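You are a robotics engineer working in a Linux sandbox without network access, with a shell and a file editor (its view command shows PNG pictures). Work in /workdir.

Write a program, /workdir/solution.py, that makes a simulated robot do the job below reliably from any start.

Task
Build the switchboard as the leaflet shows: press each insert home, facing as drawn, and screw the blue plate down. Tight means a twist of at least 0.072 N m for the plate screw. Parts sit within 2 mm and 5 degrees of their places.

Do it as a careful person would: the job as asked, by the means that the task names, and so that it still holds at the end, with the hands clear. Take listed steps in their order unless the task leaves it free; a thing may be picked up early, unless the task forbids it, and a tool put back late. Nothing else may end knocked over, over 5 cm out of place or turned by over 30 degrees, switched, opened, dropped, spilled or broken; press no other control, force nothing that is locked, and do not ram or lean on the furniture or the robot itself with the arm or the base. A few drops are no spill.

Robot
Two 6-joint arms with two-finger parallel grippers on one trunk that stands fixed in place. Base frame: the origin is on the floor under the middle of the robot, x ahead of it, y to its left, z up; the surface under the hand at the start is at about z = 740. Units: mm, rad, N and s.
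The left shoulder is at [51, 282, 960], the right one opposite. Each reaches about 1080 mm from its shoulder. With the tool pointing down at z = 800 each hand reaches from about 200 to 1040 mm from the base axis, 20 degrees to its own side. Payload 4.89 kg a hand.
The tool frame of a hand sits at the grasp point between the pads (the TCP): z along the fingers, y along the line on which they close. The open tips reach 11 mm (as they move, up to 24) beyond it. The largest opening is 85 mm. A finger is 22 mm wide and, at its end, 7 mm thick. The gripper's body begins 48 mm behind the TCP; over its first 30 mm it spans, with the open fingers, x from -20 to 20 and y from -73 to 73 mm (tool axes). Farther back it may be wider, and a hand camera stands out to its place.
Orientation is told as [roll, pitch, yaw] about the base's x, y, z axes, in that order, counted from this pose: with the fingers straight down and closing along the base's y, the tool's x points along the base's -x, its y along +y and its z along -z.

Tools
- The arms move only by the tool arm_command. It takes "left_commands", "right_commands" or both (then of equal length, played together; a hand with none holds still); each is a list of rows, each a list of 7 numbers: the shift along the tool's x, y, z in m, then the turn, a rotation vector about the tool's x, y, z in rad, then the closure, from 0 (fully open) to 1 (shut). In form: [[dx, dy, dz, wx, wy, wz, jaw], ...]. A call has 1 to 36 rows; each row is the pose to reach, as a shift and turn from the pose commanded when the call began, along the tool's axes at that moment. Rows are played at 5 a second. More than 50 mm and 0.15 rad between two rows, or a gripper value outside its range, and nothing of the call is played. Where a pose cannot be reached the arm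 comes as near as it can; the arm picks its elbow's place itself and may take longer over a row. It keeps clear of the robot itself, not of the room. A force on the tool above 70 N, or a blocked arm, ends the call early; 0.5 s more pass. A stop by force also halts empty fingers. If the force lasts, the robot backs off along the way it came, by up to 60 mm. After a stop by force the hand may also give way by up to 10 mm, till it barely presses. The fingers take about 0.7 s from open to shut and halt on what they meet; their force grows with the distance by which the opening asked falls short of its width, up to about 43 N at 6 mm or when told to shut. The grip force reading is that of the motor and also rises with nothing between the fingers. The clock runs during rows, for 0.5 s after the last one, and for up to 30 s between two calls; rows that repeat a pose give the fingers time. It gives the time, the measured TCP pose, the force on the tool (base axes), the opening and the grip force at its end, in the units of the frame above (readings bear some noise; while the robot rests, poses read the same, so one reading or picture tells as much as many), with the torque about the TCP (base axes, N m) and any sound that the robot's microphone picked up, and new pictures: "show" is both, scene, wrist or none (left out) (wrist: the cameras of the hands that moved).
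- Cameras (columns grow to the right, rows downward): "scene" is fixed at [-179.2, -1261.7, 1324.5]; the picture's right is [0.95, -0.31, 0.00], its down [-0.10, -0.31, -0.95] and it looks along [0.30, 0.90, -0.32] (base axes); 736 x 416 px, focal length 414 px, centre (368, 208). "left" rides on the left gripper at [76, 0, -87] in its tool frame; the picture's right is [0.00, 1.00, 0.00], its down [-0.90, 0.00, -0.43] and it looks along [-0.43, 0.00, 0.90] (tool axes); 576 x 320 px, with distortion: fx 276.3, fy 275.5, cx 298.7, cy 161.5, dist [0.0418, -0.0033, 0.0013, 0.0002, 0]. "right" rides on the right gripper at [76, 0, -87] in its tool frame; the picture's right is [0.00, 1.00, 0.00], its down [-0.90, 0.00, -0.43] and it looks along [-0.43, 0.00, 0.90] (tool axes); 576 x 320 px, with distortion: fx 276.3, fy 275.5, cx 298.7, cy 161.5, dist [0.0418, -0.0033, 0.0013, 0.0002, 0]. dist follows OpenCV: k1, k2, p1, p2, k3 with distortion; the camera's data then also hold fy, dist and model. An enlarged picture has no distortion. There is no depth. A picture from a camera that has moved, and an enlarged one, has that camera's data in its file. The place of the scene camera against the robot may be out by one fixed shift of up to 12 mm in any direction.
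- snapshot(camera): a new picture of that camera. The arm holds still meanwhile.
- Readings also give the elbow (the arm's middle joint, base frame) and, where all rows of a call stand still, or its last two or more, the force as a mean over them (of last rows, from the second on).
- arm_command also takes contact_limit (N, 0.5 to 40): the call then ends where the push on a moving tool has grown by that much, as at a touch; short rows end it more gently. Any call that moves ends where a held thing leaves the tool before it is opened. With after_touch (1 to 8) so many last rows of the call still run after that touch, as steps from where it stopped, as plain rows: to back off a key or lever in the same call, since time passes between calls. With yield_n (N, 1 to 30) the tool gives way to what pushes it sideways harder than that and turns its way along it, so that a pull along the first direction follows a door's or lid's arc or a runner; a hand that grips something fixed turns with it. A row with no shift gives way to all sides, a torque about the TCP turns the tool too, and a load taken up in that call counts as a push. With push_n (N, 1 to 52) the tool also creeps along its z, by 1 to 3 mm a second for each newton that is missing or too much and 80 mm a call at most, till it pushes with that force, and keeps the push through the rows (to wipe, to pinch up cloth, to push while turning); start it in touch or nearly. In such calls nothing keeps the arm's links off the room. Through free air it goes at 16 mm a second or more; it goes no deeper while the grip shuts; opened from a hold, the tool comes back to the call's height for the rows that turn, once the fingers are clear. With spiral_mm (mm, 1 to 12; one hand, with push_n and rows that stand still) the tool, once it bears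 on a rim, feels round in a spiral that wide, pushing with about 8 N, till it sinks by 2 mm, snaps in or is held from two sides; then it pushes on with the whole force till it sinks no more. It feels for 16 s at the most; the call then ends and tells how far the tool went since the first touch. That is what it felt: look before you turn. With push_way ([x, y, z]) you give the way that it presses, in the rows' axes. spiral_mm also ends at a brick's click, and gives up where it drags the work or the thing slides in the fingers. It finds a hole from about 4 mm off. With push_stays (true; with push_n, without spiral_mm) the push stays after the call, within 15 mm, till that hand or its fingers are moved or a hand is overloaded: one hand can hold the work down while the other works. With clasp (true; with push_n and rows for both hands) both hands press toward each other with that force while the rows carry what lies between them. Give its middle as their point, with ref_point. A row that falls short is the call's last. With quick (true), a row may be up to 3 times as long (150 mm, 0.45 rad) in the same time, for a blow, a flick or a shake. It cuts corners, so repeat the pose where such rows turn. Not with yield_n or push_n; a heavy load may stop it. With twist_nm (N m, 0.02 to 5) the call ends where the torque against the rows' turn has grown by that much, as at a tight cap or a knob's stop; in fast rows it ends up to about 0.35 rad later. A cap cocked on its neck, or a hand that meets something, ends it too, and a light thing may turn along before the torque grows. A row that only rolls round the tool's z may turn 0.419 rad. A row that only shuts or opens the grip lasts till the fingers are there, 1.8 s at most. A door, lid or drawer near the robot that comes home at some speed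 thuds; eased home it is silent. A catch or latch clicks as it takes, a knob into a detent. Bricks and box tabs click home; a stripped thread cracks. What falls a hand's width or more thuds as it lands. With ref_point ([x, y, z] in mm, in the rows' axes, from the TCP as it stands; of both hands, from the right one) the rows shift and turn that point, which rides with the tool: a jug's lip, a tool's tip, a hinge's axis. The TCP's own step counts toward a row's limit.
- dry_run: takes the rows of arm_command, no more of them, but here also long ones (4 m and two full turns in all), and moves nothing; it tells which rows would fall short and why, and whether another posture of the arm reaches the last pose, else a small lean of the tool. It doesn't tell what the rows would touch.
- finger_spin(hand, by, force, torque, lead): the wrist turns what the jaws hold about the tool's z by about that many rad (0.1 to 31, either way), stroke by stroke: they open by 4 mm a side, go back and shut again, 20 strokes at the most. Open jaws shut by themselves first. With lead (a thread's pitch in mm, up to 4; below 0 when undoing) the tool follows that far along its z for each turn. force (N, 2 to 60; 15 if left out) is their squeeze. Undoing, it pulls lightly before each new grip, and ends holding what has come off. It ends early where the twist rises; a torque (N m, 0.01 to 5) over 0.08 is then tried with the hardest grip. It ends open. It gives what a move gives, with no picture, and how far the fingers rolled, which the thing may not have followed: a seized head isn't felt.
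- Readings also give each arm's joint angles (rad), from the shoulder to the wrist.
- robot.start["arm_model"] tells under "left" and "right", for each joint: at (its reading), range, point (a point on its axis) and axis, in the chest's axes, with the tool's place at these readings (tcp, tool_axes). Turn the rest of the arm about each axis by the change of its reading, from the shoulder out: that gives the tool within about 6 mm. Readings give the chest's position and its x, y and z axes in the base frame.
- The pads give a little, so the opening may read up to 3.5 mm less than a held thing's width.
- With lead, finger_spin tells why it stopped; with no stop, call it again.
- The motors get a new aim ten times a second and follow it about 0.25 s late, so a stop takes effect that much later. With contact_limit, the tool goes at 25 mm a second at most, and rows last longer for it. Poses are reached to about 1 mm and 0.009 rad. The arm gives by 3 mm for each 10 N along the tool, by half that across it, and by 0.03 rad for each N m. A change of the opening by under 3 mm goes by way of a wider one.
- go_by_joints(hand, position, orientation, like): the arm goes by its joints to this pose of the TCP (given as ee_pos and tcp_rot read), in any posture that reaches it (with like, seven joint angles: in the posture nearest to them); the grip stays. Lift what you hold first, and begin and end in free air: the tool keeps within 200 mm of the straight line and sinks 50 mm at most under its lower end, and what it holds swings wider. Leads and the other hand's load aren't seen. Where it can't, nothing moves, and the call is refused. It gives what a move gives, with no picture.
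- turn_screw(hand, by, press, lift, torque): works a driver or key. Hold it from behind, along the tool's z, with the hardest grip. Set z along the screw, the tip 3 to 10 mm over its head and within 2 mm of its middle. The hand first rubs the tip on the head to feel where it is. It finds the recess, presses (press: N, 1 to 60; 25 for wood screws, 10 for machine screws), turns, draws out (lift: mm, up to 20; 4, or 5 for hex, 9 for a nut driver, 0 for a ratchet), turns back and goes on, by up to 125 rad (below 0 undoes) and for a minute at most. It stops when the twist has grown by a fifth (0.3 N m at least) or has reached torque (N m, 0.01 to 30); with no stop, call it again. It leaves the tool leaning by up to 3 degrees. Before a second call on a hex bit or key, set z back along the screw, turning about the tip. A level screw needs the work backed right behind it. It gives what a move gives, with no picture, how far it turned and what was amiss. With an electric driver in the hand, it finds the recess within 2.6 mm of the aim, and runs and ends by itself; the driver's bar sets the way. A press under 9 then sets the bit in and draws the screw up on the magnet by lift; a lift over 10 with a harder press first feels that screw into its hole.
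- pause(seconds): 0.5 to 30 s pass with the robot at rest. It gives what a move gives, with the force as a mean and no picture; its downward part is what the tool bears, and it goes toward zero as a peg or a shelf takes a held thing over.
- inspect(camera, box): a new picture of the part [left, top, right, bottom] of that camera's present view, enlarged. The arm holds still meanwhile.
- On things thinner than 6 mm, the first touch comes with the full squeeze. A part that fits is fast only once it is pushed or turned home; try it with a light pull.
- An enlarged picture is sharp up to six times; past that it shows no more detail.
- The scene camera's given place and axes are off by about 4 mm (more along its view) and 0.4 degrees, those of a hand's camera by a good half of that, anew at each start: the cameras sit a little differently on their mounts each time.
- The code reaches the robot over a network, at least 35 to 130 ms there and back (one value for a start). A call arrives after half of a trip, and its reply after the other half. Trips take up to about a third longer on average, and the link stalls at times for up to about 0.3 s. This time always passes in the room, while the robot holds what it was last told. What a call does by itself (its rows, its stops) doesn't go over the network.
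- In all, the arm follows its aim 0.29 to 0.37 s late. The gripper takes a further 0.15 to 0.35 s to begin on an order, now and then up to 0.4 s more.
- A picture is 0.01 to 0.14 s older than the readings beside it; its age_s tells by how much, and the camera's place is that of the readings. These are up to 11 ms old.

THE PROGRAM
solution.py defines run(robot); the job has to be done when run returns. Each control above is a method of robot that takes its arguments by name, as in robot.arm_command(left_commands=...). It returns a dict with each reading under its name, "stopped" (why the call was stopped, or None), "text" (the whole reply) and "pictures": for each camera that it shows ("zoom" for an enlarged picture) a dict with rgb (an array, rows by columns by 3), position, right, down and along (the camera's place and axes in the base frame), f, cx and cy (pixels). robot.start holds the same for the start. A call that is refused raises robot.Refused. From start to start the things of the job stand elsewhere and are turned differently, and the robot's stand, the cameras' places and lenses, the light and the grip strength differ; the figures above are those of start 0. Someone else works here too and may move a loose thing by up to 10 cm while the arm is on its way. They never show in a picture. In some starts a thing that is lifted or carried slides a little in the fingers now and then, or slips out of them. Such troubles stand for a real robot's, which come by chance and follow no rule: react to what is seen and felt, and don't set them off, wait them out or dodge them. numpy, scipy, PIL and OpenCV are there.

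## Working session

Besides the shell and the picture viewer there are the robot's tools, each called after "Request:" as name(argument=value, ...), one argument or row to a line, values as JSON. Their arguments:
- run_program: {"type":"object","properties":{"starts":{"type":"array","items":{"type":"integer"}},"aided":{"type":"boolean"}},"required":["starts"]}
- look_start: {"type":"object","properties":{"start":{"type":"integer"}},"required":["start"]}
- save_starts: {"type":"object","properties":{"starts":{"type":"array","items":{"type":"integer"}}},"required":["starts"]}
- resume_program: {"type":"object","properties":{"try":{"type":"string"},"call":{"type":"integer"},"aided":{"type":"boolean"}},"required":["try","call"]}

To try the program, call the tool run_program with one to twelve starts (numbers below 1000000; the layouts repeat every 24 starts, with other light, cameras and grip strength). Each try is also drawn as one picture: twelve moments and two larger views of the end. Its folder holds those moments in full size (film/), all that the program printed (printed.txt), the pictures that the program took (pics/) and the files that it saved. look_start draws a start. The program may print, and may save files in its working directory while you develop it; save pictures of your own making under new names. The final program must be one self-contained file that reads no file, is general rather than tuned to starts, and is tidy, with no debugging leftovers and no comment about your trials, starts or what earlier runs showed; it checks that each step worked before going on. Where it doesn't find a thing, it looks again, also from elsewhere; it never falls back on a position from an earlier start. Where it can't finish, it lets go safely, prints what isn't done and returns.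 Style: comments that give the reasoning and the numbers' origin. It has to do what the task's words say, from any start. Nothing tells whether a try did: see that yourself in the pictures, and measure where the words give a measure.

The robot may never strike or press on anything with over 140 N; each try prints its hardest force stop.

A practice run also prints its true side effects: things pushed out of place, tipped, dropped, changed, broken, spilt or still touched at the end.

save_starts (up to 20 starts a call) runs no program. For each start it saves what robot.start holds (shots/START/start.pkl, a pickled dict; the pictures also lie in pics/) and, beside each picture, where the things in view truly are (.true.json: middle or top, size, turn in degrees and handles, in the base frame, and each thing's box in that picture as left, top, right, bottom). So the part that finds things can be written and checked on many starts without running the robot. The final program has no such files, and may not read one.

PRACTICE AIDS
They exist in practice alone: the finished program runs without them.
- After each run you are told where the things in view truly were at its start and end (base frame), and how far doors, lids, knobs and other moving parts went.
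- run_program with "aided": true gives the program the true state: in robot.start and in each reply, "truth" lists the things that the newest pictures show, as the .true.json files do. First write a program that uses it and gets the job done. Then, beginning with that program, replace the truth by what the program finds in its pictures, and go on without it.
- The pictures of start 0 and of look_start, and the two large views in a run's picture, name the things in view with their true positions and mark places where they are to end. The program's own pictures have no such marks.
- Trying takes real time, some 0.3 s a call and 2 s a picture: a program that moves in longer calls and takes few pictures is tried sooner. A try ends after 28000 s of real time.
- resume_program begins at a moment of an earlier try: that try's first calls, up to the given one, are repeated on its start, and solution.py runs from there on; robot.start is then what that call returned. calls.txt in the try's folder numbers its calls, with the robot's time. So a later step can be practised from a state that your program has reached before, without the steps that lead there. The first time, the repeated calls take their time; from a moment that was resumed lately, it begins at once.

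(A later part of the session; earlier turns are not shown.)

```bash
cd /workdir && cat src/30_vision.py src/35_search.py
```

```text
# ----------------------------------------------------------------------------------- vision

class View:
    """A picture without distortion, the camera's pose, and what the hand hides in it."""

    def __init__(self, picture, in_hand):
        self.rgb = picture["rgb"].astype(np.float32)
        self.height, self.width = self.rgb.shape[:2]
        self.f, self.centre = picture["f"], np.array([picture["cx"], picture["cy"]])
        self.stated = camera_pose(picture)
        self.in_hand = in_hand                  # shapes, with their poses in the tool's frame

    def place(self, camera, tool):
        self.camera, self.tool = camera, tool
        self.blinds = [(shape, tool @ pose) for shape, pose in self.in_hand]
        return self

    def pixels(self, points):
        local = (points - self.camera[:3, 3]) @ self.camera[:3, :3]
        return self.centre + self.f * local[..., :2] / np.maximum(local[..., 2:], 1.0)

    def rays(self, pixels):
        local = np.c_[(pixels - self.centre) / self.f, np.ones(len(pixels))]
        return local @ self.camera[:3, :3].T / np.linalg.norm(local, axis=1)[:, None]

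    def inside(self, pixels, margin=2):
        size = np.array([self.width, self.height])
        return ((pixels > margin) & (pixels < size - 1 - margin)).all(-1)

    def colours(self, pixels):
        return cv2.remap(self.rgb, pixels.astype(np.float32), None, cv2.INTER_LINEAR,
                         borderMode=cv2.BORDER_REPLICATE)

    def scale(self, point):
        """Pixels to the mm at that point."""
        return self.f / max((point - self.camera[:3, 3]) @ self.camera[:3, 2], 1.0)


def camera_pose(picture):
    axes = np.array([picture["right"], picture["down"], picture["along"]], float).T
    pose = shift(*picture["position"])
    pose[:3, :3] = Rotation.from_matrix(axes).as_matrix()
    return pose


def render(scene, eye, rays):
    """Depth and colour along rays through a scene, which is a list of (shape, pose)."""
    depth, colour = np.full(len(rays), np.inf), np.tile(BENCH, (len(rays), 1))
    for shape, pose in scene:
        line = middle(shape, pose) - eye
        near = np.flatnonzero((rays @ line) ** 2 > line @ line - norm(shape.size) ** 2 / 4)
        if len(near):
            far, shade = shape.cast(carry(inverse(pose), eye), rays[near] @ pose[:3, :3],
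                                    pose[2, :3])
            nearer = far < depth[near]
            depth[near[nearer]], colour[near[nearer]] = far[nearer], shade[nearer]
    return depth, colour


class Edges:
    """The edges of a thing that a view should show.

    The step of colour that the model gives for an edge picks that edge out from shadows and
    from its neighbours, which step another way.
    """

    STEP = 0.5                                  # px between samples across an edge

    def __init__(self, view, shape, pose, others=()):
        eye = view.camera[:3, 3]
        own_eye = carry(inverse(pose), eye)
        points, tangents = shape.outline(own_eye)
        # Marks lie inside the outline, on faces that look up; they blur when seen at a graze.
        marks = (abs(points[:, :2]) < shape.size[:2] / 2 - 1.2).all(1) & (points[:, 2] > FOOT + 2)
        grazed = (own_eye - points)[:, 2] < 0.3 * np.linalg.norm(own_eye - points, axis=1)
        shown = view.inside(view.pixels(carry(pose, points))) & ~(marks & grazed)
        points, tangents = points[shown], tangents[shown]
        world = carry(pose, points)
        at = view.pixels(world)
        along = view.pixels(carry(pose, points + 0.1 * tangents)) - at
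        along /= np.linalg.norm(along, axis=1)[:, None] + 1e-9
        across = along[:, ::-1] * [-1, 1]
        # Rays right beside the edge tell whether it shows; rays 1.5 px off, whether it stands
        # clear of other edges.
        probes = np.vstack([at + k * across for k in (-0.05, 0.05, -1.5, 1.5)])
        depth, colour = render([(shape, pose), *others, *view.blinds], eye, view.rays(probes))
        depth, colour = depth.reshape(4, -1), colour.reshape(4, -1, 3)
        step, wider = colour[1] - colour[0], colour[3] - colour[2]
        strength = np.linalg.norm(step, axis=1)
        keep = ((depth[:2].min(0) > np.linalg.norm(world - eye, axis=1) - 0.7) & (strength > 0.3)
                & (np.linalg.norm(step - wider, axis=1) < 0.5 * strength))
        # Turn each normal toward the brighter side, so that one number takes up the blur's bias.
        bright = np.where(step[keep].sum(1) > 0, 1.0, -1.0)[:, None]
        self.view, self.scale = view, view.scale(middle(shape, pose))
        self.points, self.marks, self.at = points[keep], marks[shown][keep], at[keep]
        self.across, self.step = across[keep] * bright, step[keep] * bright / strength[keep, None]
        # A step that only comes from shading may vanish in other light, so it counts for less.
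        self.trust = np.minimum(strength[keep], 1.0) ** 2

    def match(self, reach):
        """Picks for each edge the steepest slope within reach of where it should be."""
        self.reach = reach = max(2.0, reach * self.scale)
        self.found, self.weight = self.at, self.trust
        if len(self.at):
            offsets = np.arange(-round(reach) - 3, round(reach) + 3.1, self.STEP)
            line = self.at[:, None] + offsets[:, None] * self.across[:, None]
            along = self.across[:, None, ::-1] * [-1, 1]
            seen = sum(self.view.colours(line + k * along) for k in (-1, 0, 1)) / 3
            slope = gaussian_filter1d((seen * self.step[:, None]).sum(2), 1.8, axis=1,
                                      order=1) / self.STEP
            inner, offsets = slope[:, 1:-1], offsets[1:-1]
            peak = (inner >= slope[:, :-2]) & (inner > slope[:, 2:]) & (abs(offsets) <= reach)
            worth = np.where(peak, inner * np.exp(-(offsets / reach) ** 2), 0)
            best, index = worth.argmax(1), np.arange(len(slope))
            a, b, c = (slope[index, best + k] for k in range(3))
            offset = offsets[best] + self.STEP * (a - c) / (2 * np.minimum(a - 2 * b + c, -1e-6))
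            self.found = self.at + np.clip(offset, -99, 99)[:, None] * self.across
            # Grain gives slopes up to about 3 grey levels a pixel; from 15 on an edge is plain.
            self.weight = np.where(worth.max(1) > 0, np.clip((b - 3) / 12, 0, 1), 0) * self.trust
        return self

    def misses(self, pose):
        return ((self.view.pixels(carry(pose, self.points)) - self.found) * self.across).sum(1)


def nudged(pose, change, axes, pivot):
    """The pose shifted along and turned about the given axes, through the point pivot."""
    return (shift(*(pivot + axes @ change[:3])) @ turn(*(axes @ change[3:6]))
            @ shift(*-pivot) @ pose)


def sweep(views, shape, pose, reach, swing, others=()):
    """Tries a grid of shifts and turns on the bench; gives the pose with the most edges met."""
    pivot, steps = middle(shape, pose), np.linspace(-1, 1, 17 if swing else 41)
    turns = np.linspace(-swing, swing, 7) if swing else [0.0]
    grid = np.array(list(itertools.product(reach * steps, reach * steps, turns)), np.float32)
    votes = np.zeros(len(grid))
    for view in views:
        edges = Edges(view, shape, pose, others)
        some = slice(None, None, len(edges.at) // 120 + 1)
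        if len(edges.at):
            at, moves = edges.at[some], []
            for change in np.eye(6)[[0, 1, 5]] * 0.01:
                moved = carry(nudged(pose, change, np.eye(3), pivot), edges.points[some])
                moves.append((view.pixels(moved) - at) / 0.01)
            spots = np.tensordot(grid, np.float32(moves), 1) + np.float32(at)
            blur = max(0.9, reach / len(steps) * edges.scale)
            smooth = cv2.GaussianBlur(view.rgb, (0, 0), blur) * blur / 2
            slope = sum(np.einsum("gnc,nc->gn", cv2.remap(
                cv2.Sobel(smooth, -1, 1 - axis, axis, ksize=1), spots, None, cv2.INTER_LINEAR),
                np.float32(edges.step * edges.across[:, [axis]])[some]) for axis in (0, 1))
            votes += slope.clip(-8, 20) @ edges.trust[some] * some.step
    # Where the edges leave a way open, the least shift wins.
    x, y, yaw = grid[np.argmax((votes + 1) * (1 - 0.03 * np.hypot(*grid.T[:2]) / reach))]
    return nudged(pose, np.array([x, y, 0, 0, 0, yaw]), np.eye(3), pivot)


def strictly(marks, outline):
    """The inserts share their outlines, so marks that should show and do not spoil the grade."""
    return outline * np.interp(marks, [0, 0.2, 0.45, 0.9], [0, 0.3, 0.8, 1])


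def mildly(marks, outline):
    """For a thing that is known already; the hand's shadow may dim its marks."""
    return (marks + outline) / 2


def fit(views, shape, pose, freedom, reaches=(2.5, 1.2, 0.6), others=(), axes=np.eye(3),
        judge=mildly):
    """Lays a shape's edges on those in the views.  Gives its pose and a grade from 0 to 1.

    freedom is how far it is expected to be off, along and about the axes.  The grade is what
    judge makes of two shares of edges met: that of its marks and that of its outline.
    """
    start, pivot = pose, middle(shape, pose)
    freedom = np.append(freedom, 0.3)           # last: the blur's bias in px
    change = np.zeros(7)
    fine = min(1.0, shape.size.max() / 30)      # a screw's edges lie closer together
    for reach in reaches:
        edges = [Edges(view, shape, pose, others).match(reach * fine) for view in views]
        weight = np.concatenate([[]] + [edge.weight for edge in edges])
        if weight.sum() < 2:
            return pose, 0.0

        def misses(change):
            moved = nudged(start, change * freedom, axes, pivot)
            return np.concatenate([edge.misses(moved) for edge in edges]) - change[6] * freedom[6]

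        slack = max(0.5, edges[0].reach / 5)
        for _ in range(4):                      # Gauss-Newton, with Cauchy weights against strays
            miss = misses(change)
            slopes = np.array([misses(change + 1e-3 * e) - miss for e in np.eye(7)]).T / 1e-3
            weighted = slopes.T * weight / (1 + (miss / slack) ** 2)
            change -= np.linalg.solve(weighted @ slopes + np.eye(7), weighted @ miss + change)
        pose = nudged(start, change * freedom, axes, pivot)
    trust, marks = (np.concatenate([getattr(edge, name) for edge in edges])
                    for name in ("trust", "marks"))
    close = np.concatenate([np.full(len(edge.at), max(1.0, 0.55 * fine * edge.scale))
                            for edge in edges])
    met = trust * (abs(misses(change)) < close) * (weight > 0.15 * trust)
    # Marks that are out of sight count as half met; an outline that is out of sight, as missed.
    return pose, judge((met[marks].sum() + 1) / (trust[marks].sum() + 2),
                       met[~marks].sum() / (trust[~marks].sum() + 1))


# ----------------------------------------------------------------------------------- search

def bench_colour(rgb):
    """The bare bench's colour at each pixel: the smoothed mean of the bright, plain pixels."""
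    small = cv2.resize(rgb, None, fx=0.25, fy=0.25, interpolation=cv2.INTER_AREA)
    light = small.min(2)
    field = np.median(small[light >= 0.7 * np.percentile(light, 90)], 0)
    for spread in 0.3, 0.2:
        ratio = np.log((small + 1) / (field + 1))
        plain = (abs(ratio.mean(2)) < spread) & (np.ptp(ratio, axis=2) < 0.08)
        weight = plain.astype(np.float32)
        field = ((cv2.GaussianBlur(small * weight[..., None], (0, 0), 12) + 0.01 * field)
                 / (cv2.GaussianBlur(weight, (0, 0), 12)[..., None] + 0.01))
    return cv2.resize(field.astype(np.float32), rgb.shape[1::-1]) + 1


def tones(colours):
    """Colours in units where 1 is a plain difference: 35 % in brightness, or 15 % in hue."""
    logs = np.log(np.asarray(colours, np.float32) + 0.15)
    light = logs.mean(-1, keepdims=True)
    return (logs - light) / 0.15 + light / 0.6


def mismatch(seen, meant):
    """From 0 for like tones up to 1, so that no odd pixel outweighs the others.  Blur and glare
    pale a strong colour, so it may be off by 0.4 of its own distance from the bench's."""
    off, strength = seen - meant, meant - PLAIN
    square = np.einsum("...k,...k", off, off)
    return square / (square + 1 + 0.16 * np.einsum("...k,...k", strength, strength))


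PLAIN = tones(BENCH)
FAR = 1e4                                       # the depth where nothing known is in the way


class Evidence:
    """What a view shows beyond the things whose places are known."""

    def __init__(self, view, scene):
        self.view, self.eye = view, view.camera[:3, 3]
        pixels = np.mgrid[0.5:view.height:2, 0.5:view.width:2].transpose(1, 2, 0)[..., ::-1]
        rays = view.rays(pixels.reshape(-1, 2))
        depth, colour, hand = (
            cv2.resize(layer.reshape(*pixels.shape[:2], -1).astype(np.float32),
                       (view.width, view.height), interpolation=cv2.INTER_NEAREST)
            for layer in (*render(scene, self.eye, rays), render(view.blinds, self.eye, rays)[0]))
        # The hand is drawn only roughly, so it is taken to hide 6 px more all round.
        self.depth = np.minimum(depth, cv2.erode(np.minimum(hand, FAR), np.ones((13, 13))))
        tone = tones(view.rgb / bench_colour(view.rgb))
        colour = cv2.GaussianBlur(colour, (0, 0), 1.0)
        # What is known may lie in a soft shadow, and be 2 px off.
        shaded = tones(0.8 * colour)
        self.odd = np.min([mismatch(tone, tones(colour))]
                          + [mismatch(tone, np.roll(shaded, step, (0, 1)))
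                             for step in ((0, 0), (2, 0), (-2, 0), (0, 2), (0, -2))], 0)
        self.news = (tone - tones(colour)) * np.where(depth < FAR, self.odd ** 2, 1)[..., None]
        self.layers = np.dstack([tone, self.odd])

    def read(self, layer, points, within=5.0):
        """A layer's values at points of the room, and which points nothing known hides."""
        pixels = self.view.pixels(points).astype(np.float32)
        depth = cv2.remap(self.depth, pixels, None, cv2.INTER_NEAREST)
        distance = np.sqrt(np.einsum("...k,...k", points - self.eye, points - self.eye))
        return (cv2.remap(layer, pixels, None, cv2.INTER_LINEAR),
                (depth > distance - within) & self.view.inside(pixels))


def grid_of(low, high, step, level):
    y, x = np.mgrid[low[1]:high[1] + step / 2:step, low[0]:high[0] + step / 2:step]
    return np.dstack([x, y, np.full(x.shape, level)])


def scan(evidence, shape, way, low, high, count, allowed=lambda spots: True):
    """Tries a shape, resting that way, at every place and heading between low and high.

    The views are laid over each other at the height of its top, and compared with the shape
    drawn likewise.  Gives the best poses, each with its correlation.
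    """
    box = corners(shape, way)
    step, level = min(shape.size.max() / 24, 4.0), box[:, 2].max()
    if shape is SCREW:                          # its dark shank shows better than its head
        step, level = 1.2, box[:, 2].mean()
    pad = math.ceil((np.linalg.norm(box[:, :2], axis=1).max() + 7) / step)
    margin = np.full(2, pad * step)
    spots = grid_of(-margin, margin, step, level)
    drawn = 0
    for angle in np.arange(6) * math.pi / 3:
        eye = np.append(180 * heading(angle), level + 360)
        rays = (spots - eye).reshape(-1, 3)
        colour = render([(shape, way)], eye, rays / np.linalg.norm(rays, axis=1)[:, None])[1]
        drawn += tones(cv2.GaussianBlur(colour.reshape(spots.shape), (0, 0), 0.8)) / 6
    window = (abs(spots[..., :2]) < box[:, :2].max(0) + 6).all(2).astype(np.float32)

    spots = grid_of(low - margin, high + margin, step, level)
    picture, seen = np.zeros(spots.shape, np.float32), np.zeros(spots.shape[:2], np.float32)
    for item in evidence:
        news, free = item.read(item.news, spots)
        weight = free * (400 / np.linalg.norm(spots - item.eye, axis=2)) ** 4    # near is sharp
        picture += weight[..., None] * news
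        seen += weight
    picture /= seen[..., None] + 0.05
    layers = [*cv2.split(picture), (picture ** 2).sum(2)]

    facings = shape.facings if abs(way[2, 2]) > 0.9 else 1
    yaws = np.arange(0, 2 * math.pi / facings, min(math.pi / 18, 12 / shape.size.max()))
    scores = []
    for yaw in yaws[:1] if shape is SCREW and way[2, 2] > 0.9 else yaws:
        spin = cv2.getRotationMatrix2D((pad, pad), -math.degrees(yaw), 1)
        mask, model = (cv2.warpAffine(layer, spin, window.shape, borderMode=cv2.BORDER_REPLICATE)
                       for layer in (window, drawn))
        mask /= mask.sum()
        model -= np.tensordot(mask, model, 2)
        *means, square = (cv2.matchTemplate(layer, mask, cv2.TM_CCORR) for layer in layers)
        shared = cv2.matchTemplate(picture, model * mask[..., None], cv2.TM_CCORR)
        scores.append(2 * shared / (square - sum(mean ** 2 for mean in means)
                                    + (mask[..., None] * model ** 2).sum()))
    best, found = np.max(scores, 0) * allowed(spots[pad:-pad, pad:-pad]), []
    while len(found) < count and best.max() > 0.25:
        i, j = np.unravel_index(best.argmax(), best.shape)
        yaw = yaws[np.argmax([score[i, j] for score in scores])]
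        found.append((shift(*spots[i + pad, j + pad, :2]) @ turn(z=yaw) @ way, best[i, j]))
        cv2.circle(best, (int(j), int(i)), round(0.45 * shape.size.max() / step), 0, -1)
    return found


@functools.lru_cache(None)
def samples(shape):
    """Patches of a shape's surface: places, normals, tones when level and upright, and areas."""
    step = math.sqrt(shape.size @ np.roll(shape.size, 1)) / 18          # about 650 patches
    centre, rows = shape.size * UP / 2, []
    for axis, side in itertools.product(range(3), (-1, 1)):
        normal, u, v = np.roll(np.diag(shape.size), -axis, 0)
        normal = side * normal / shape.size[axis]
        counts = np.array([max(2, round(norm(edge) / step)) for edge in (u, v)])
        shares = (np.array(list(np.ndindex(*counts))) + 0.5) / counts - 0.5
        eye = centre + 1e5 * normal
        rays = (centre + shares @ [u, v] - eye) / 1e5
        depths, colours = shape.cast(eye, rays, normal)
        rows += [[*(eye + ray * depth), *normal, *tones(colour), *tones(colour * SIDE_LIGHT),
                  norm(u) * norm(v) / counts.prod()]
                 for ray, depth, colour in zip(rays, depths, colours) if depth < np.inf]
    rows = np.array(rows, np.float32)
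    # Small marks tell the shapes apart, so a rare colour counts for more.
    _, colour, count = np.unique(rows[:, 6:9], axis=0, return_inverse=True, return_counts=True)
    rows[:, 12] *= np.minimum(np.sqrt(count.max() / count), 4)[colour.ravel()]
    return np.split(rows, [3, 6, 9, 12], 1)


def gains(evidence, shape, poses):
    """For many poses: how much of what is odd in the views the shape's patches would explain."""
    points, normals, level, upright, area = samples(shape)
    poses = poses.astype(np.float32)
    spots = points @ poses[:, :3, :3].transpose(0, 2, 1) + poses[:, None, :3, 3]
    meant = upright + np.clip(poses[:, 2, :3] @ normals.T, 0, 1)[..., None] * (level - upright)
    total = 0
    for item in evidence:
        layers, free = item.read(item.layers, spots, 3.0)
        sight = np.einsum("nk,nkj->nj", item.eye - poses[:, :3, 3], poses[:, :3, :3])
        facing = np.maximum(sight @ normals.T, 0) / np.linalg.norm(sight, axis=1)[:, None]
        total += ((layers[..., 3] - mismatch(layers[..., :3], meant)) * facing * free) @ area[:, 0]
    return total


def breed(evidence, shape, spots, chance):
    """Finds a thing that may lie anyhow on others, near one of the spots.

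    Of many random poses the best ones, no two alike, are kept and varied ever less.
    """
    size, centre = shape.size.max(), shift(z=shape.size[2] / 2)
    ways = np.array(resting(shape)) @ centre
    poses = ways[chance.integers(len(ways), size=3000)]
    spin = Rotation.from_rotvec(np.outer(chance.uniform(-math.pi, math.pi, len(poses)), UP))
    poses[:, :3, :3] = spin.as_matrix() @ poses[:, :3, :3]
    poses[:, :3, 3] += spots[chance.integers(len(spots), size=len(poses))]
    for vary, count in zip(np.geomspace(1, 0.08, 12), np.geomspace(50, 5, 12)):
        noise = vary * chance.normal(size=(len(poses), 6))
        noise[::30] = 0
        poses[:, :3, 3] += noise[:, :3] * size / 8
        noise[:, 3:] *= min(0.3, 15 / size)
        poses[:, :3, :3] = Rotation.from_rotvec(noise[:, 3:]).as_matrix() @ poses[:, :3, :3]
        rest, best = poses[np.argsort(-gains(evidence, shape, poses @ inverse(centre)))], []
        while len(rest) and len(best) < count:
            best.append(rest[0])
            rest = rest[(np.linalg.norm((rest - rest[0])[:, :3, 3], axis=1) > size / 3)
                        | (np.einsum("nij,ij->n", rest[:, :3, :3], rest[0, :3, :3]) < 2.6)]
        poses = np.repeat(best, 30, 0)
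    return list(best @ inverse(centre))


def is_flat(shape):
    return shape.size[0] == BASE.size[0]


def resting(shape):
    """The ways that a shape can rest on a level face, over the origin; the first is upright."""
    if is_flat(shape):
        return [np.eye(4)]
    if shape is SCREW:                          # it lies on the rims of its head and of its tip
        return [np.eye(4), shift(z=3.7) @ turn(y=math.pi / 2 - 0.15) @ shift(z=-shape.size[2] / 2)]
    size = np.minimum(shape.size, [99, 99, CAP])
    turns = [np.eye(4), turn(y=math.pi / 2), turn(x=math.pi / 2), turn(y=math.pi)]
    return [shift(z=abs(way[2, :3]) @ size / 2) @ way @ shift(z=-size[2] / 2) for way in turns]


def twins(shape, pose):
    """The pose, and those in which the shape fills the same room but shows other marks."""
    if shape is SCREW:
        return [pose]
    count = (4 if shape.size[0] == shape.size[1] else 2) // shape.facings
    poses = [pose @ turn(z=2 * math.pi * k / count) for k in range(count)]
    if pose[2, 2] < 0.7:
        poses += [pose @ shift(z=min(shape.size[2], CAP)) @ turn(y=math.pi) for pose in poses]
    return poses


def tilt_of(pose):
    return math.acos(np.clip(pose[2, 2], -1, 1))


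def is_level(shape, pose):
    """Whether a pose is one of those in which a thing rests on the bench itself."""
    return any(abs(way[2, 3] + TABLE - pose[2, 3]) < 5 and abs(way[2, 2] - pose[2, 2]) < 1e-6
               for way in resting(shape))


def leeway(shape, pose, loose=False):
    """How far a thing may be off its pose.  One view tells the distance of a small thing only
    to 2 mm, so its height and tilt are kept unless it is to be fitted loose."""
    spin = 0.0 if shape is SCREW and tilt_of(pose) < 0.1 else 1.0
    if loose:
        return 30, 30, 6, 0.2, 0.2, spin
    return 30, 30, 0.7 if is_flat(shape) else 0.05, 0, 0, spin


def recognise(views, shape, pose, others, reach):
    """Fits a shape near a pose, in all the ways that it may face.  Gives pose and grade."""
    views = [view for view in views if view.inside(view.pixels(middle(shape, pose)))]
    loose = len(views) > 1 and not is_level(shape, pose)
    freedom = leeway(shape, pose, loose)
    swing = freedom[5] * min(0.2, 2 * reach / shape.size.max())
    judge = mildly if shape is SCREW else strictly
    return max((fit(views, shape, sweep(views, shape, twin, reach, swing, others), freedom,
                    (4, 2.5, 1.2, 0.6)[not loose:], others, judge=judge)
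                for twin in twins(shape, pose)), key=lambda result: result[1])
```

```bash
cd /workdir && cat src/37_bench.py src/40_arm.py
```

```text
# ---------------------------------------------------------------------------- the bench's map

def disc(radius):
    return cv2.getStructuringElement(cv2.MORPH_ELLIPSE, (2 * round(radius) + 1,) * 2)


class Bench:
    """A map of the bench: where it is bare, and how high what else stands there may be."""

    CELL, LOW, HIGH = 2.0, np.array([100.0, -1000.0]), np.array([1500.0, 1000.0])
    SMALL, TALL = 28.0, 275.0                   # heights taken for small things, and for a leaflet

    def __init__(self):
        self.grid = grid_of(self.LOW, self.HIGH, self.CELL, TABLE)
        self.bare = np.zeros(self.grid.shape[:2], np.uint8)
        self.open = self.bare == 0              # where there is mostly bare bench near by
        self.clutter = np.full(self.bare.shape, TABLE, np.float32)

    def cells(self, points):
        return np.rint((points[..., :2] - self.LOW) / self.CELL).astype(np.int32)

    def under(self, layer, points):
        cells = self.cells(points).clip(0, np.array(layer.shape[::-1]) - 1)
        return layer[cells[..., 1], cells[..., 0]]

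    def grown(self, layer, by):
        """The layer spread by that many mm; below 0 it shrinks."""
        return (cv2.dilate if by > 0 else cv2.erode)(layer, disc(abs(by) / self.CELL))

    def heights(self, scene):
        """The height of the known things in each cell."""
        pieces = [carry(pose, list(itertools.product(*box.T)))
                  for shape, pose in scene for box in shape.boxes()]
        layer = np.full(self.bare.shape, TABLE, np.float32)
        for piece in sorted(pieces, key=lambda piece: piece[:, 2].max()):
            cv2.fillConvexPoly(layer, cv2.convexHull(self.cells(piece)), piece[:, 2].max())
        return layer

    def learn(self, evidence, scene):
        """Takes as bare what most views show so; the known things are kept apart."""
        plain, seen = np.zeros((2, *self.bare.shape))
        for item in evidence:
            odd, free = item.read(cv2.dilate(item.odd, disc(1)), self.grid)
            plain += free & (odd < 0.4)
            seen += free
        known = self.grown((self.heights(scene) > TABLE).astype(np.uint8), 12)
        taken, mixed = (plain <= seen / 2) * (1 - known), (plain < seen) * (1 - known)
        # White paper looks like the bench, but its print shifts from view to view.  So what is
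        # odd in any view is joined over gaps of 50 mm; if 110 mm across, it is a large thing.
        joined = self.grown(self.grown(taken | mixed, 25), -25) * (1 - known)
        large = self.grown(self.grown(joined, -55), 80) * joined
        self.bare = 1 - (taken | large)
        self.open = (cv2.blur(np.float32(taken), (20, 20)) < 0.3) & (self.grown(large, -40) == 0)
        # A mat or the floor is odd in all views.  Other large things at the back are taken for
        # leaflets, which have a blank rim 25 mm wide and lean back at 70 degrees.
        flat = self.grown(self.grown((plain == 0) * (seen > 0) * (1 - known), -40), 70)
        upright = self.grown(self.grown(joined * (1 - flat), -50), 75) * joined * (1 - flat)
        upright = self.grown(self.grown(upright, 60), -35)
        columns = np.nonzero(known)[1]
        upright[:, :round(columns.mean())] = 0
        upright[:, columns.max() + round(150 / self.CELL):] = 1         # there may be a wall
        upright *= np.cumsum(known[:, ::-1], 1)[:, ::-1] == 0           # none before a part
        rise = 2.75 * self.CELL * np.cumsum(np.maximum.accumulate(upright, 1), 1)
        self.clutter = TABLE + np.clip(rise, self.SMALL * (1 - self.bare), self.TALL)

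    def free_spots(self, scene, room):
        """Places with at least that much bare bench all round, 40 mm apart, and their room."""
        free = self.bare * (np.maximum(self.heights(scene), self.clutter) <= TABLE)
        space = cv2.distanceTransform(free, cv2.DIST_L2, 5)[::20, ::20] * self.CELL
        return self.grid[::20, ::20][space > room], space[space > room]


# -------------------------------------------------------------------------------------- arms

class Trouble(Exception):
    """A step did not work out; the text says what was seen or felt."""


def heading(angle):
    return np.array([math.cos(angle), math.sin(angle)])


def leaning(lean):
    """The turn that makes the fingers point that way off straight down; its length is the angle."""
    return turn(lean[1], -lean[0], 0)


def tool_pose(point, yaw, lean=(0.0, 0.0)):
    return shift(*point) @ leaning(lean) @ turn(z=yaw) @ DOWN


def lean_of(pose):
    level = pose[:2, 2]
    return level * math.atan2(norm(level), -pose[2, 2]) / max(norm(level), 1e-9)


@functools.lru_cache(None)
def hand_points(opening):
    """Points all over the hand, in the tool's frame; closer together toward the finger tips."""
    body = [[-20, -73, -78, 20, 73, -48], [-42, -45, -190, 42, 45, -78],
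            [20, -45, -125, 102, 45, -72]]     # the task's figures; last, the camera
    points = []
    for box in [*finger_shape(opening).blocks[:, :6], *body]:
        low, high = np.reshape(box, (2, 3))
        step = np.interp(tip_depth(opening) - high[2], [0, 70], [4, 22])
        counts = np.ceil((high - low) / step).astype(int)
        shares = np.array(list(np.ndindex(*counts + 1))) / counts
        points.append(low + (high - low) * shares[(shares % 1 == 0).any(1)])
    return np.vstack(points)


class Arm:
    """One arm with its gripper and camera."""

    STRIDE, SWING = 45.0, 0.14                  # of a row; the robot takes 50 mm and 0.15 rad
    JOINT = 50 * np.array([[*heading(k * math.pi / 4), -0.7] for k in range(8)] + [[0, 0, -1.1]])

    def __init__(self, robot, side):
        self.robot, self.side = robot, side
        model = robot.start["arm_model"][side]
        point, axis = np.array(model["point"]), np.array(model["axis"])
        self.foot = point[0] + robot.start["chest position"]
        # Lengths from the robot's own model: upper arm and forearm, the wrist's sideways
        # offset, its short link, and the way from its middle to the TCP.
        links = [point[3] - point[1], point[4] - point[3]]
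        self.span = sum(norm(link - axis[1] * (link @ axis[1])) for link in links)
        self.offset = (point[6] - point[0]) @ axis[1]
        self.link = abs((point[6] - point[4]) @ axis[5])
        self.hand = abs((model["tcp"] - point[5]) @ axis[6])
        self.roll_limit = model["range"][6][1]
        sign = np.sign(self.foot[1])            # parked, it is out of the other arm's way
        self.parked = tool_pose([400, 700 * sign, TABLE + 340], 0.6 * sign)

        self.bias = np.zeros(3)                 # added to its readings, see calibrate
        self.fix = np.eye(4)                    # from the camera's stated place to its true one
        self.asked = 85.0                       # the opening asked of the fingers
        self.load = self.held = None            # the thing held, and its pose in the tool's frame
        self.width = 0.0                        # its width between the pads
        self.read(robot.start)
        picture = robot.start["pictures"][side]
        self.lens = picture["f"], np.array([picture["cx"], picture["cy"]])
        self.frame = np.array(picture["rgb"].shape[1::-1])
        self.mount = inverse(self.pose) @ camera_pose(picture)

    def read(self, reply):
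        self.pose = shift(*self.bias + reply[self.side + "_ee_pos"])
        self.pose[:3, :3] = (Rotation.from_euler("xyz", reply[self.side + "_tcp_rot"]).as_matrix()
                             @ DOWN[:3, :3])
        self.opening = reply[self.side + "_gripper_width"]
        self.force = np.array(reply[self.side + "_ft_force"])
        self.stopped, self.text = reply["stopped"] or "", reply["text"]

    # ---- reach

    def bearing(self, point):
        return math.atan2(point[1] - self.foot[1], point[0] - self.foot[0])

    def posture(self, pose):
        """For a pose of the tool: the length that the arm has to spare, its bearing, the roll of
        its wrist, and the places of the wrist's three joints."""
        wrist = carry(pose, [0, 0, -self.hand])
        sideways = self.offset / max(norm((wrist - self.foot)[:2]), abs(self.offset))
        bearing = self.bearing(wrist) - math.asin(sideways)
        (x, y, z), (c, s) = pose[:3, 2], heading(bearing)
        link = np.array([-z * c, -z * s, x * c + y * s])
        link /= max(norm(link), 1e-9)
        bend = wrist - self.link * link
        end = bend - self.offset * np.array([-s, c, 0])
        roll = math.atan2(-link @ pose[:3, 1], -link @ pose[:3, 0])
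        return self.span - norm(end - self.foot), bearing, roll, np.array([wrist, bend, end])

    def reaches(self, pose, spare=6.0):
        """With under 6 mm to spare the elbow is within 0.25 rad of straight."""
        left, _, roll, _ = self.posture(pose)
        return left > spare and abs(roll) < self.roll_limit - 0.06

    def drawn_in(self, pose):
        """The pose, moved toward the arm's foot as far as it is beyond reach."""
        for _ in range(6):
            left, bearing, _, _ = self.posture(pose)
            pose = shift(*min(left - 2, 0) * heading(bearing)) @ pose
        return pose

    def body(self, pose, opening):
        """Points on the hand and under the wrist's joints."""
        joints = self.posture(pose)[3][:, None] + self.JOINT
        return np.vstack([carry(pose, hand_points(round(opening))), *joints])

    def angles(self, pose):
        """Yaw and lean of a pose; the yaw is counted the way that the wrist can go."""
        lean = lean_of(pose)
        yaw = yaw_of(leaning(-lean) @ pose)
        _, bearing, roll, _ = self.posture(pose)
        return bearing + roll + wrap(yaw - bearing - roll), lean

    # ---- moves

    def play(self, poses, openings=None, **options):
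        """Plays poses as rows.  They count from where the tool is, so misses do not add up."""
        back, rows = inverse(self.pose), []
        for pose, self.asked in zip(poses, openings or [self.asked] * len(poses)):
            step = back @ pose
            rows.append([*map(float, step[:3, 3] / 1000), *map(float, rotation_of(step)),
                         float(np.clip(1 - self.asked / 85, 0, 1))])
        try:
            self.read(self.robot.arm_command(**{self.side + "_commands": rows}, **options))
        except self.robot.Refused as refusal:
            raise Trouble(f"a move was refused ({refusal})") from refusal
        if self.load:
            self.load.pose = self.pose @ self.held
            if "left the tool" in self.stopped or self.opening < self.width / 2:
                self.load = None
                raise Trouble("it left the fingers")

    def path(self, start, goal, stride=STRIDE):
        (yaw0, lean0), (yaw1, lean1) = self.angles(start), self.angles(goal)
        count = max(1, math.ceil(max(gap(start, goal)[0] / stride,
                                     (abs(yaw1 - yaw0) + norm(lean1 - lean0)) / self.SWING)))
        return [tool_pose(start[:3, 3] + k * (goal - start)[:3, 3], yaw0 + k * (yaw1 - yaw0),
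                          lean0 + k * (lean1 - lean0)) for k in np.arange(1, count + 1) / count]

    def move(self, *goals, stride=STRIDE, rest=1, **options):
        """Goes through the goals in straight lines, then rests for some rows."""
        poses = [pose for a, b in zip((self.pose, *goals), goals)
                 for pose in self.path(a, b, stride)] + [goals[-1]] * rest
        while poses:
            poses[:1] = self.path(self.pose, poses[0], self.STRIDE + 4)
            # A call turns by less than half a turn, where a rotation vector would flip over.
            count = 1
            while count < min(36, len(poses)) and gap(self.pose, poses[count])[1] < 2.6:
                count += 1
            self.play(poses[:count], **options)
            if self.stopped or gap(self.pose, poses[count - 1])[0] > 15:
                raise Trouble(f"the {self.side} arm stopped short ({self.stopped})")
            del poses[:count]

    def creep(self, goal):
        """A slow move near things, which ends at a touch."""
        self.move(goal, stride=5.0, contact_limit=8.0)

    def rise(self, height):
        self.move(self.drawn_in(shift(z=height) @ self.pose), stride=15.0)

    def servo(self, goal, within, swing, tries=6):
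        """A move misses by up to 1 mm.  Short ones take that out; they overshoot, hence 0.7."""
        for _ in range(tries):
            way, spin = (goal - self.pose)[:3, 3], rotation_of(goal @ inverse(self.pose))
            if norm(way[:2]) < within and abs(way[2]) < 0.7 and abs(spin[2]) < swing:
                break
            change = np.append(0.7 * way, np.clip(spin * [0.3, 0.3, 0.7], -0.08, 0.08))
            self.play([nudged(self.pose, change, np.eye(3), self.pose[:3, 3])] * 2)

    def push(self, force, rows, **options):
        """Creeps straight down till it bears with that force, for so many rows."""
        self.play([self.pose] * rows, push_n=force, push_way=list(map(float, -self.pose[2, :3])),
                  **options)

    def roll(self, start, rest, angle, step, **options):
        """Rests at a pose for some rows, then rolls round the tool's z in rows of that step."""
        angles = np.linspace(0, angle, math.ceil(abs(angle) / step) + 1)[1:]
        self.play([start] * rest + [start @ turn(z=part) for part in angles], **options)

    def ease(self, lift=0.0):
        """Takes a push off, and lifts.  The arm has given 0.3 mm for each newton."""
        self.play([shift(z=0.3 * max(self.force[2] - 1, 0) + lift) @ self.pose] * 2)

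    def grip(self, opening):
        self.play([self.pose] * 3, [opening] * 3)

    def release(self, play):
        """Takes the push off, then opens by play."""
        self.ease()
        self.load = None
        self.grip(self.width + play)

    # ---- camera

    def aim(self, point, bearing, slant, distance):
        """The tool's pose that has the camera see point from that distance, along a line with
        that bearing and slant from straight down.  The point is 0.1 rad off the picture's
        middle, away from the fingers."""
        own_slant = math.acos(self.mount[2, 2])
        line = np.append(math.sin(slant) * heading(bearing), -math.cos(slant))
        pose = tool_pose(point - distance * line, bearing,
                         (slant + 0.1 - own_slant) * heading(bearing))
        return pose @ shift(*-self.mount[:3, 3])

    def look(self, points=None, margin=6.0):
        """An enlarged picture that holds the points, or the whole view; it has no distortion."""
        box = [0, 0, *self.frame]
        if points is not None:
            local = carry(inverse(self.pose @ self.mount @ self.fix), points)
            pixels = self.lens[1] + self.lens[0] * local[:, :2] / np.maximum(local[:, 2:], 20)
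            edge = margin * self.lens[0] / max(local[:, 2].mean(), 20)
            low = np.clip(pixels.min(0) - edge, 0, self.frame - 20)
            high = np.clip(pixels.max(0) + edge, low + 20, self.frame)
            box = [*low, *high]
        reply = self.robot.inspect(camera=self.side, box=[int(value) for value in box])
        in_hand = [(finger_shape(self.opening), np.eye(4))]
        if self.load and points is None:
            in_hand.append((self.load.shape, self.held))
        return self.place(View(reply["pictures"]["zoom"], in_hand))

    def place(self, view):
        stated = shift(*self.bias) @ view.stated
        return view.place(stated @ self.fix, stated @ inverse(self.mount))

    def calibrate(self, views, pose):
        """Finds the camera's true place on the hand from views of the base from all round.

        Gives the base's pose as this arm measures it.
        """
        # The task gives the mount's error as about 2.5 mm and 0.004 rad, more along the view.
        freedom = np.array([20, 20, 3, 0, 0, 0.2, 4, 4, 8, 0.005, 0.005, 0.005, 0.3])
        change = np.zeros(len(freedom))
        guesses = [sweep([view], BASE, pose, 12, 0.05) for view in views]

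        def unpack(change):
            change = change * freedom
            self.fix = shift(*change[6:9]) @ turn(*change[9:12])
            for view in views:
                self.place(view)
            return nudged(pose, change, np.eye(3), pose[:3, 3])

        def misses(change):
            moved, blur = unpack(change), change[12] * freedom[12]
            return np.concatenate([edge.weight * (edge.misses(moved) - blur) for edge in edges]
                                  + [0.5 * change])

        for reach in 4.0, 2.0, 1.0:
            edges = [Edges(view, BASE, guess).match(reach) for view, guess in zip(views, guesses)]
            change = least_squares(misses, change, loss="soft_l1", f_scale=0.3, max_nfev=25).x
            guesses = [unpack(change)] * len(views)
        return guesses[0]

    def agree(self, measured, agreed):
        """Shifts the readings, so that both arms tell the same place for one point."""
        self.bias = self.bias + agreed - measured
        self.pose = shift(*agreed - measured) @ self.pose
```

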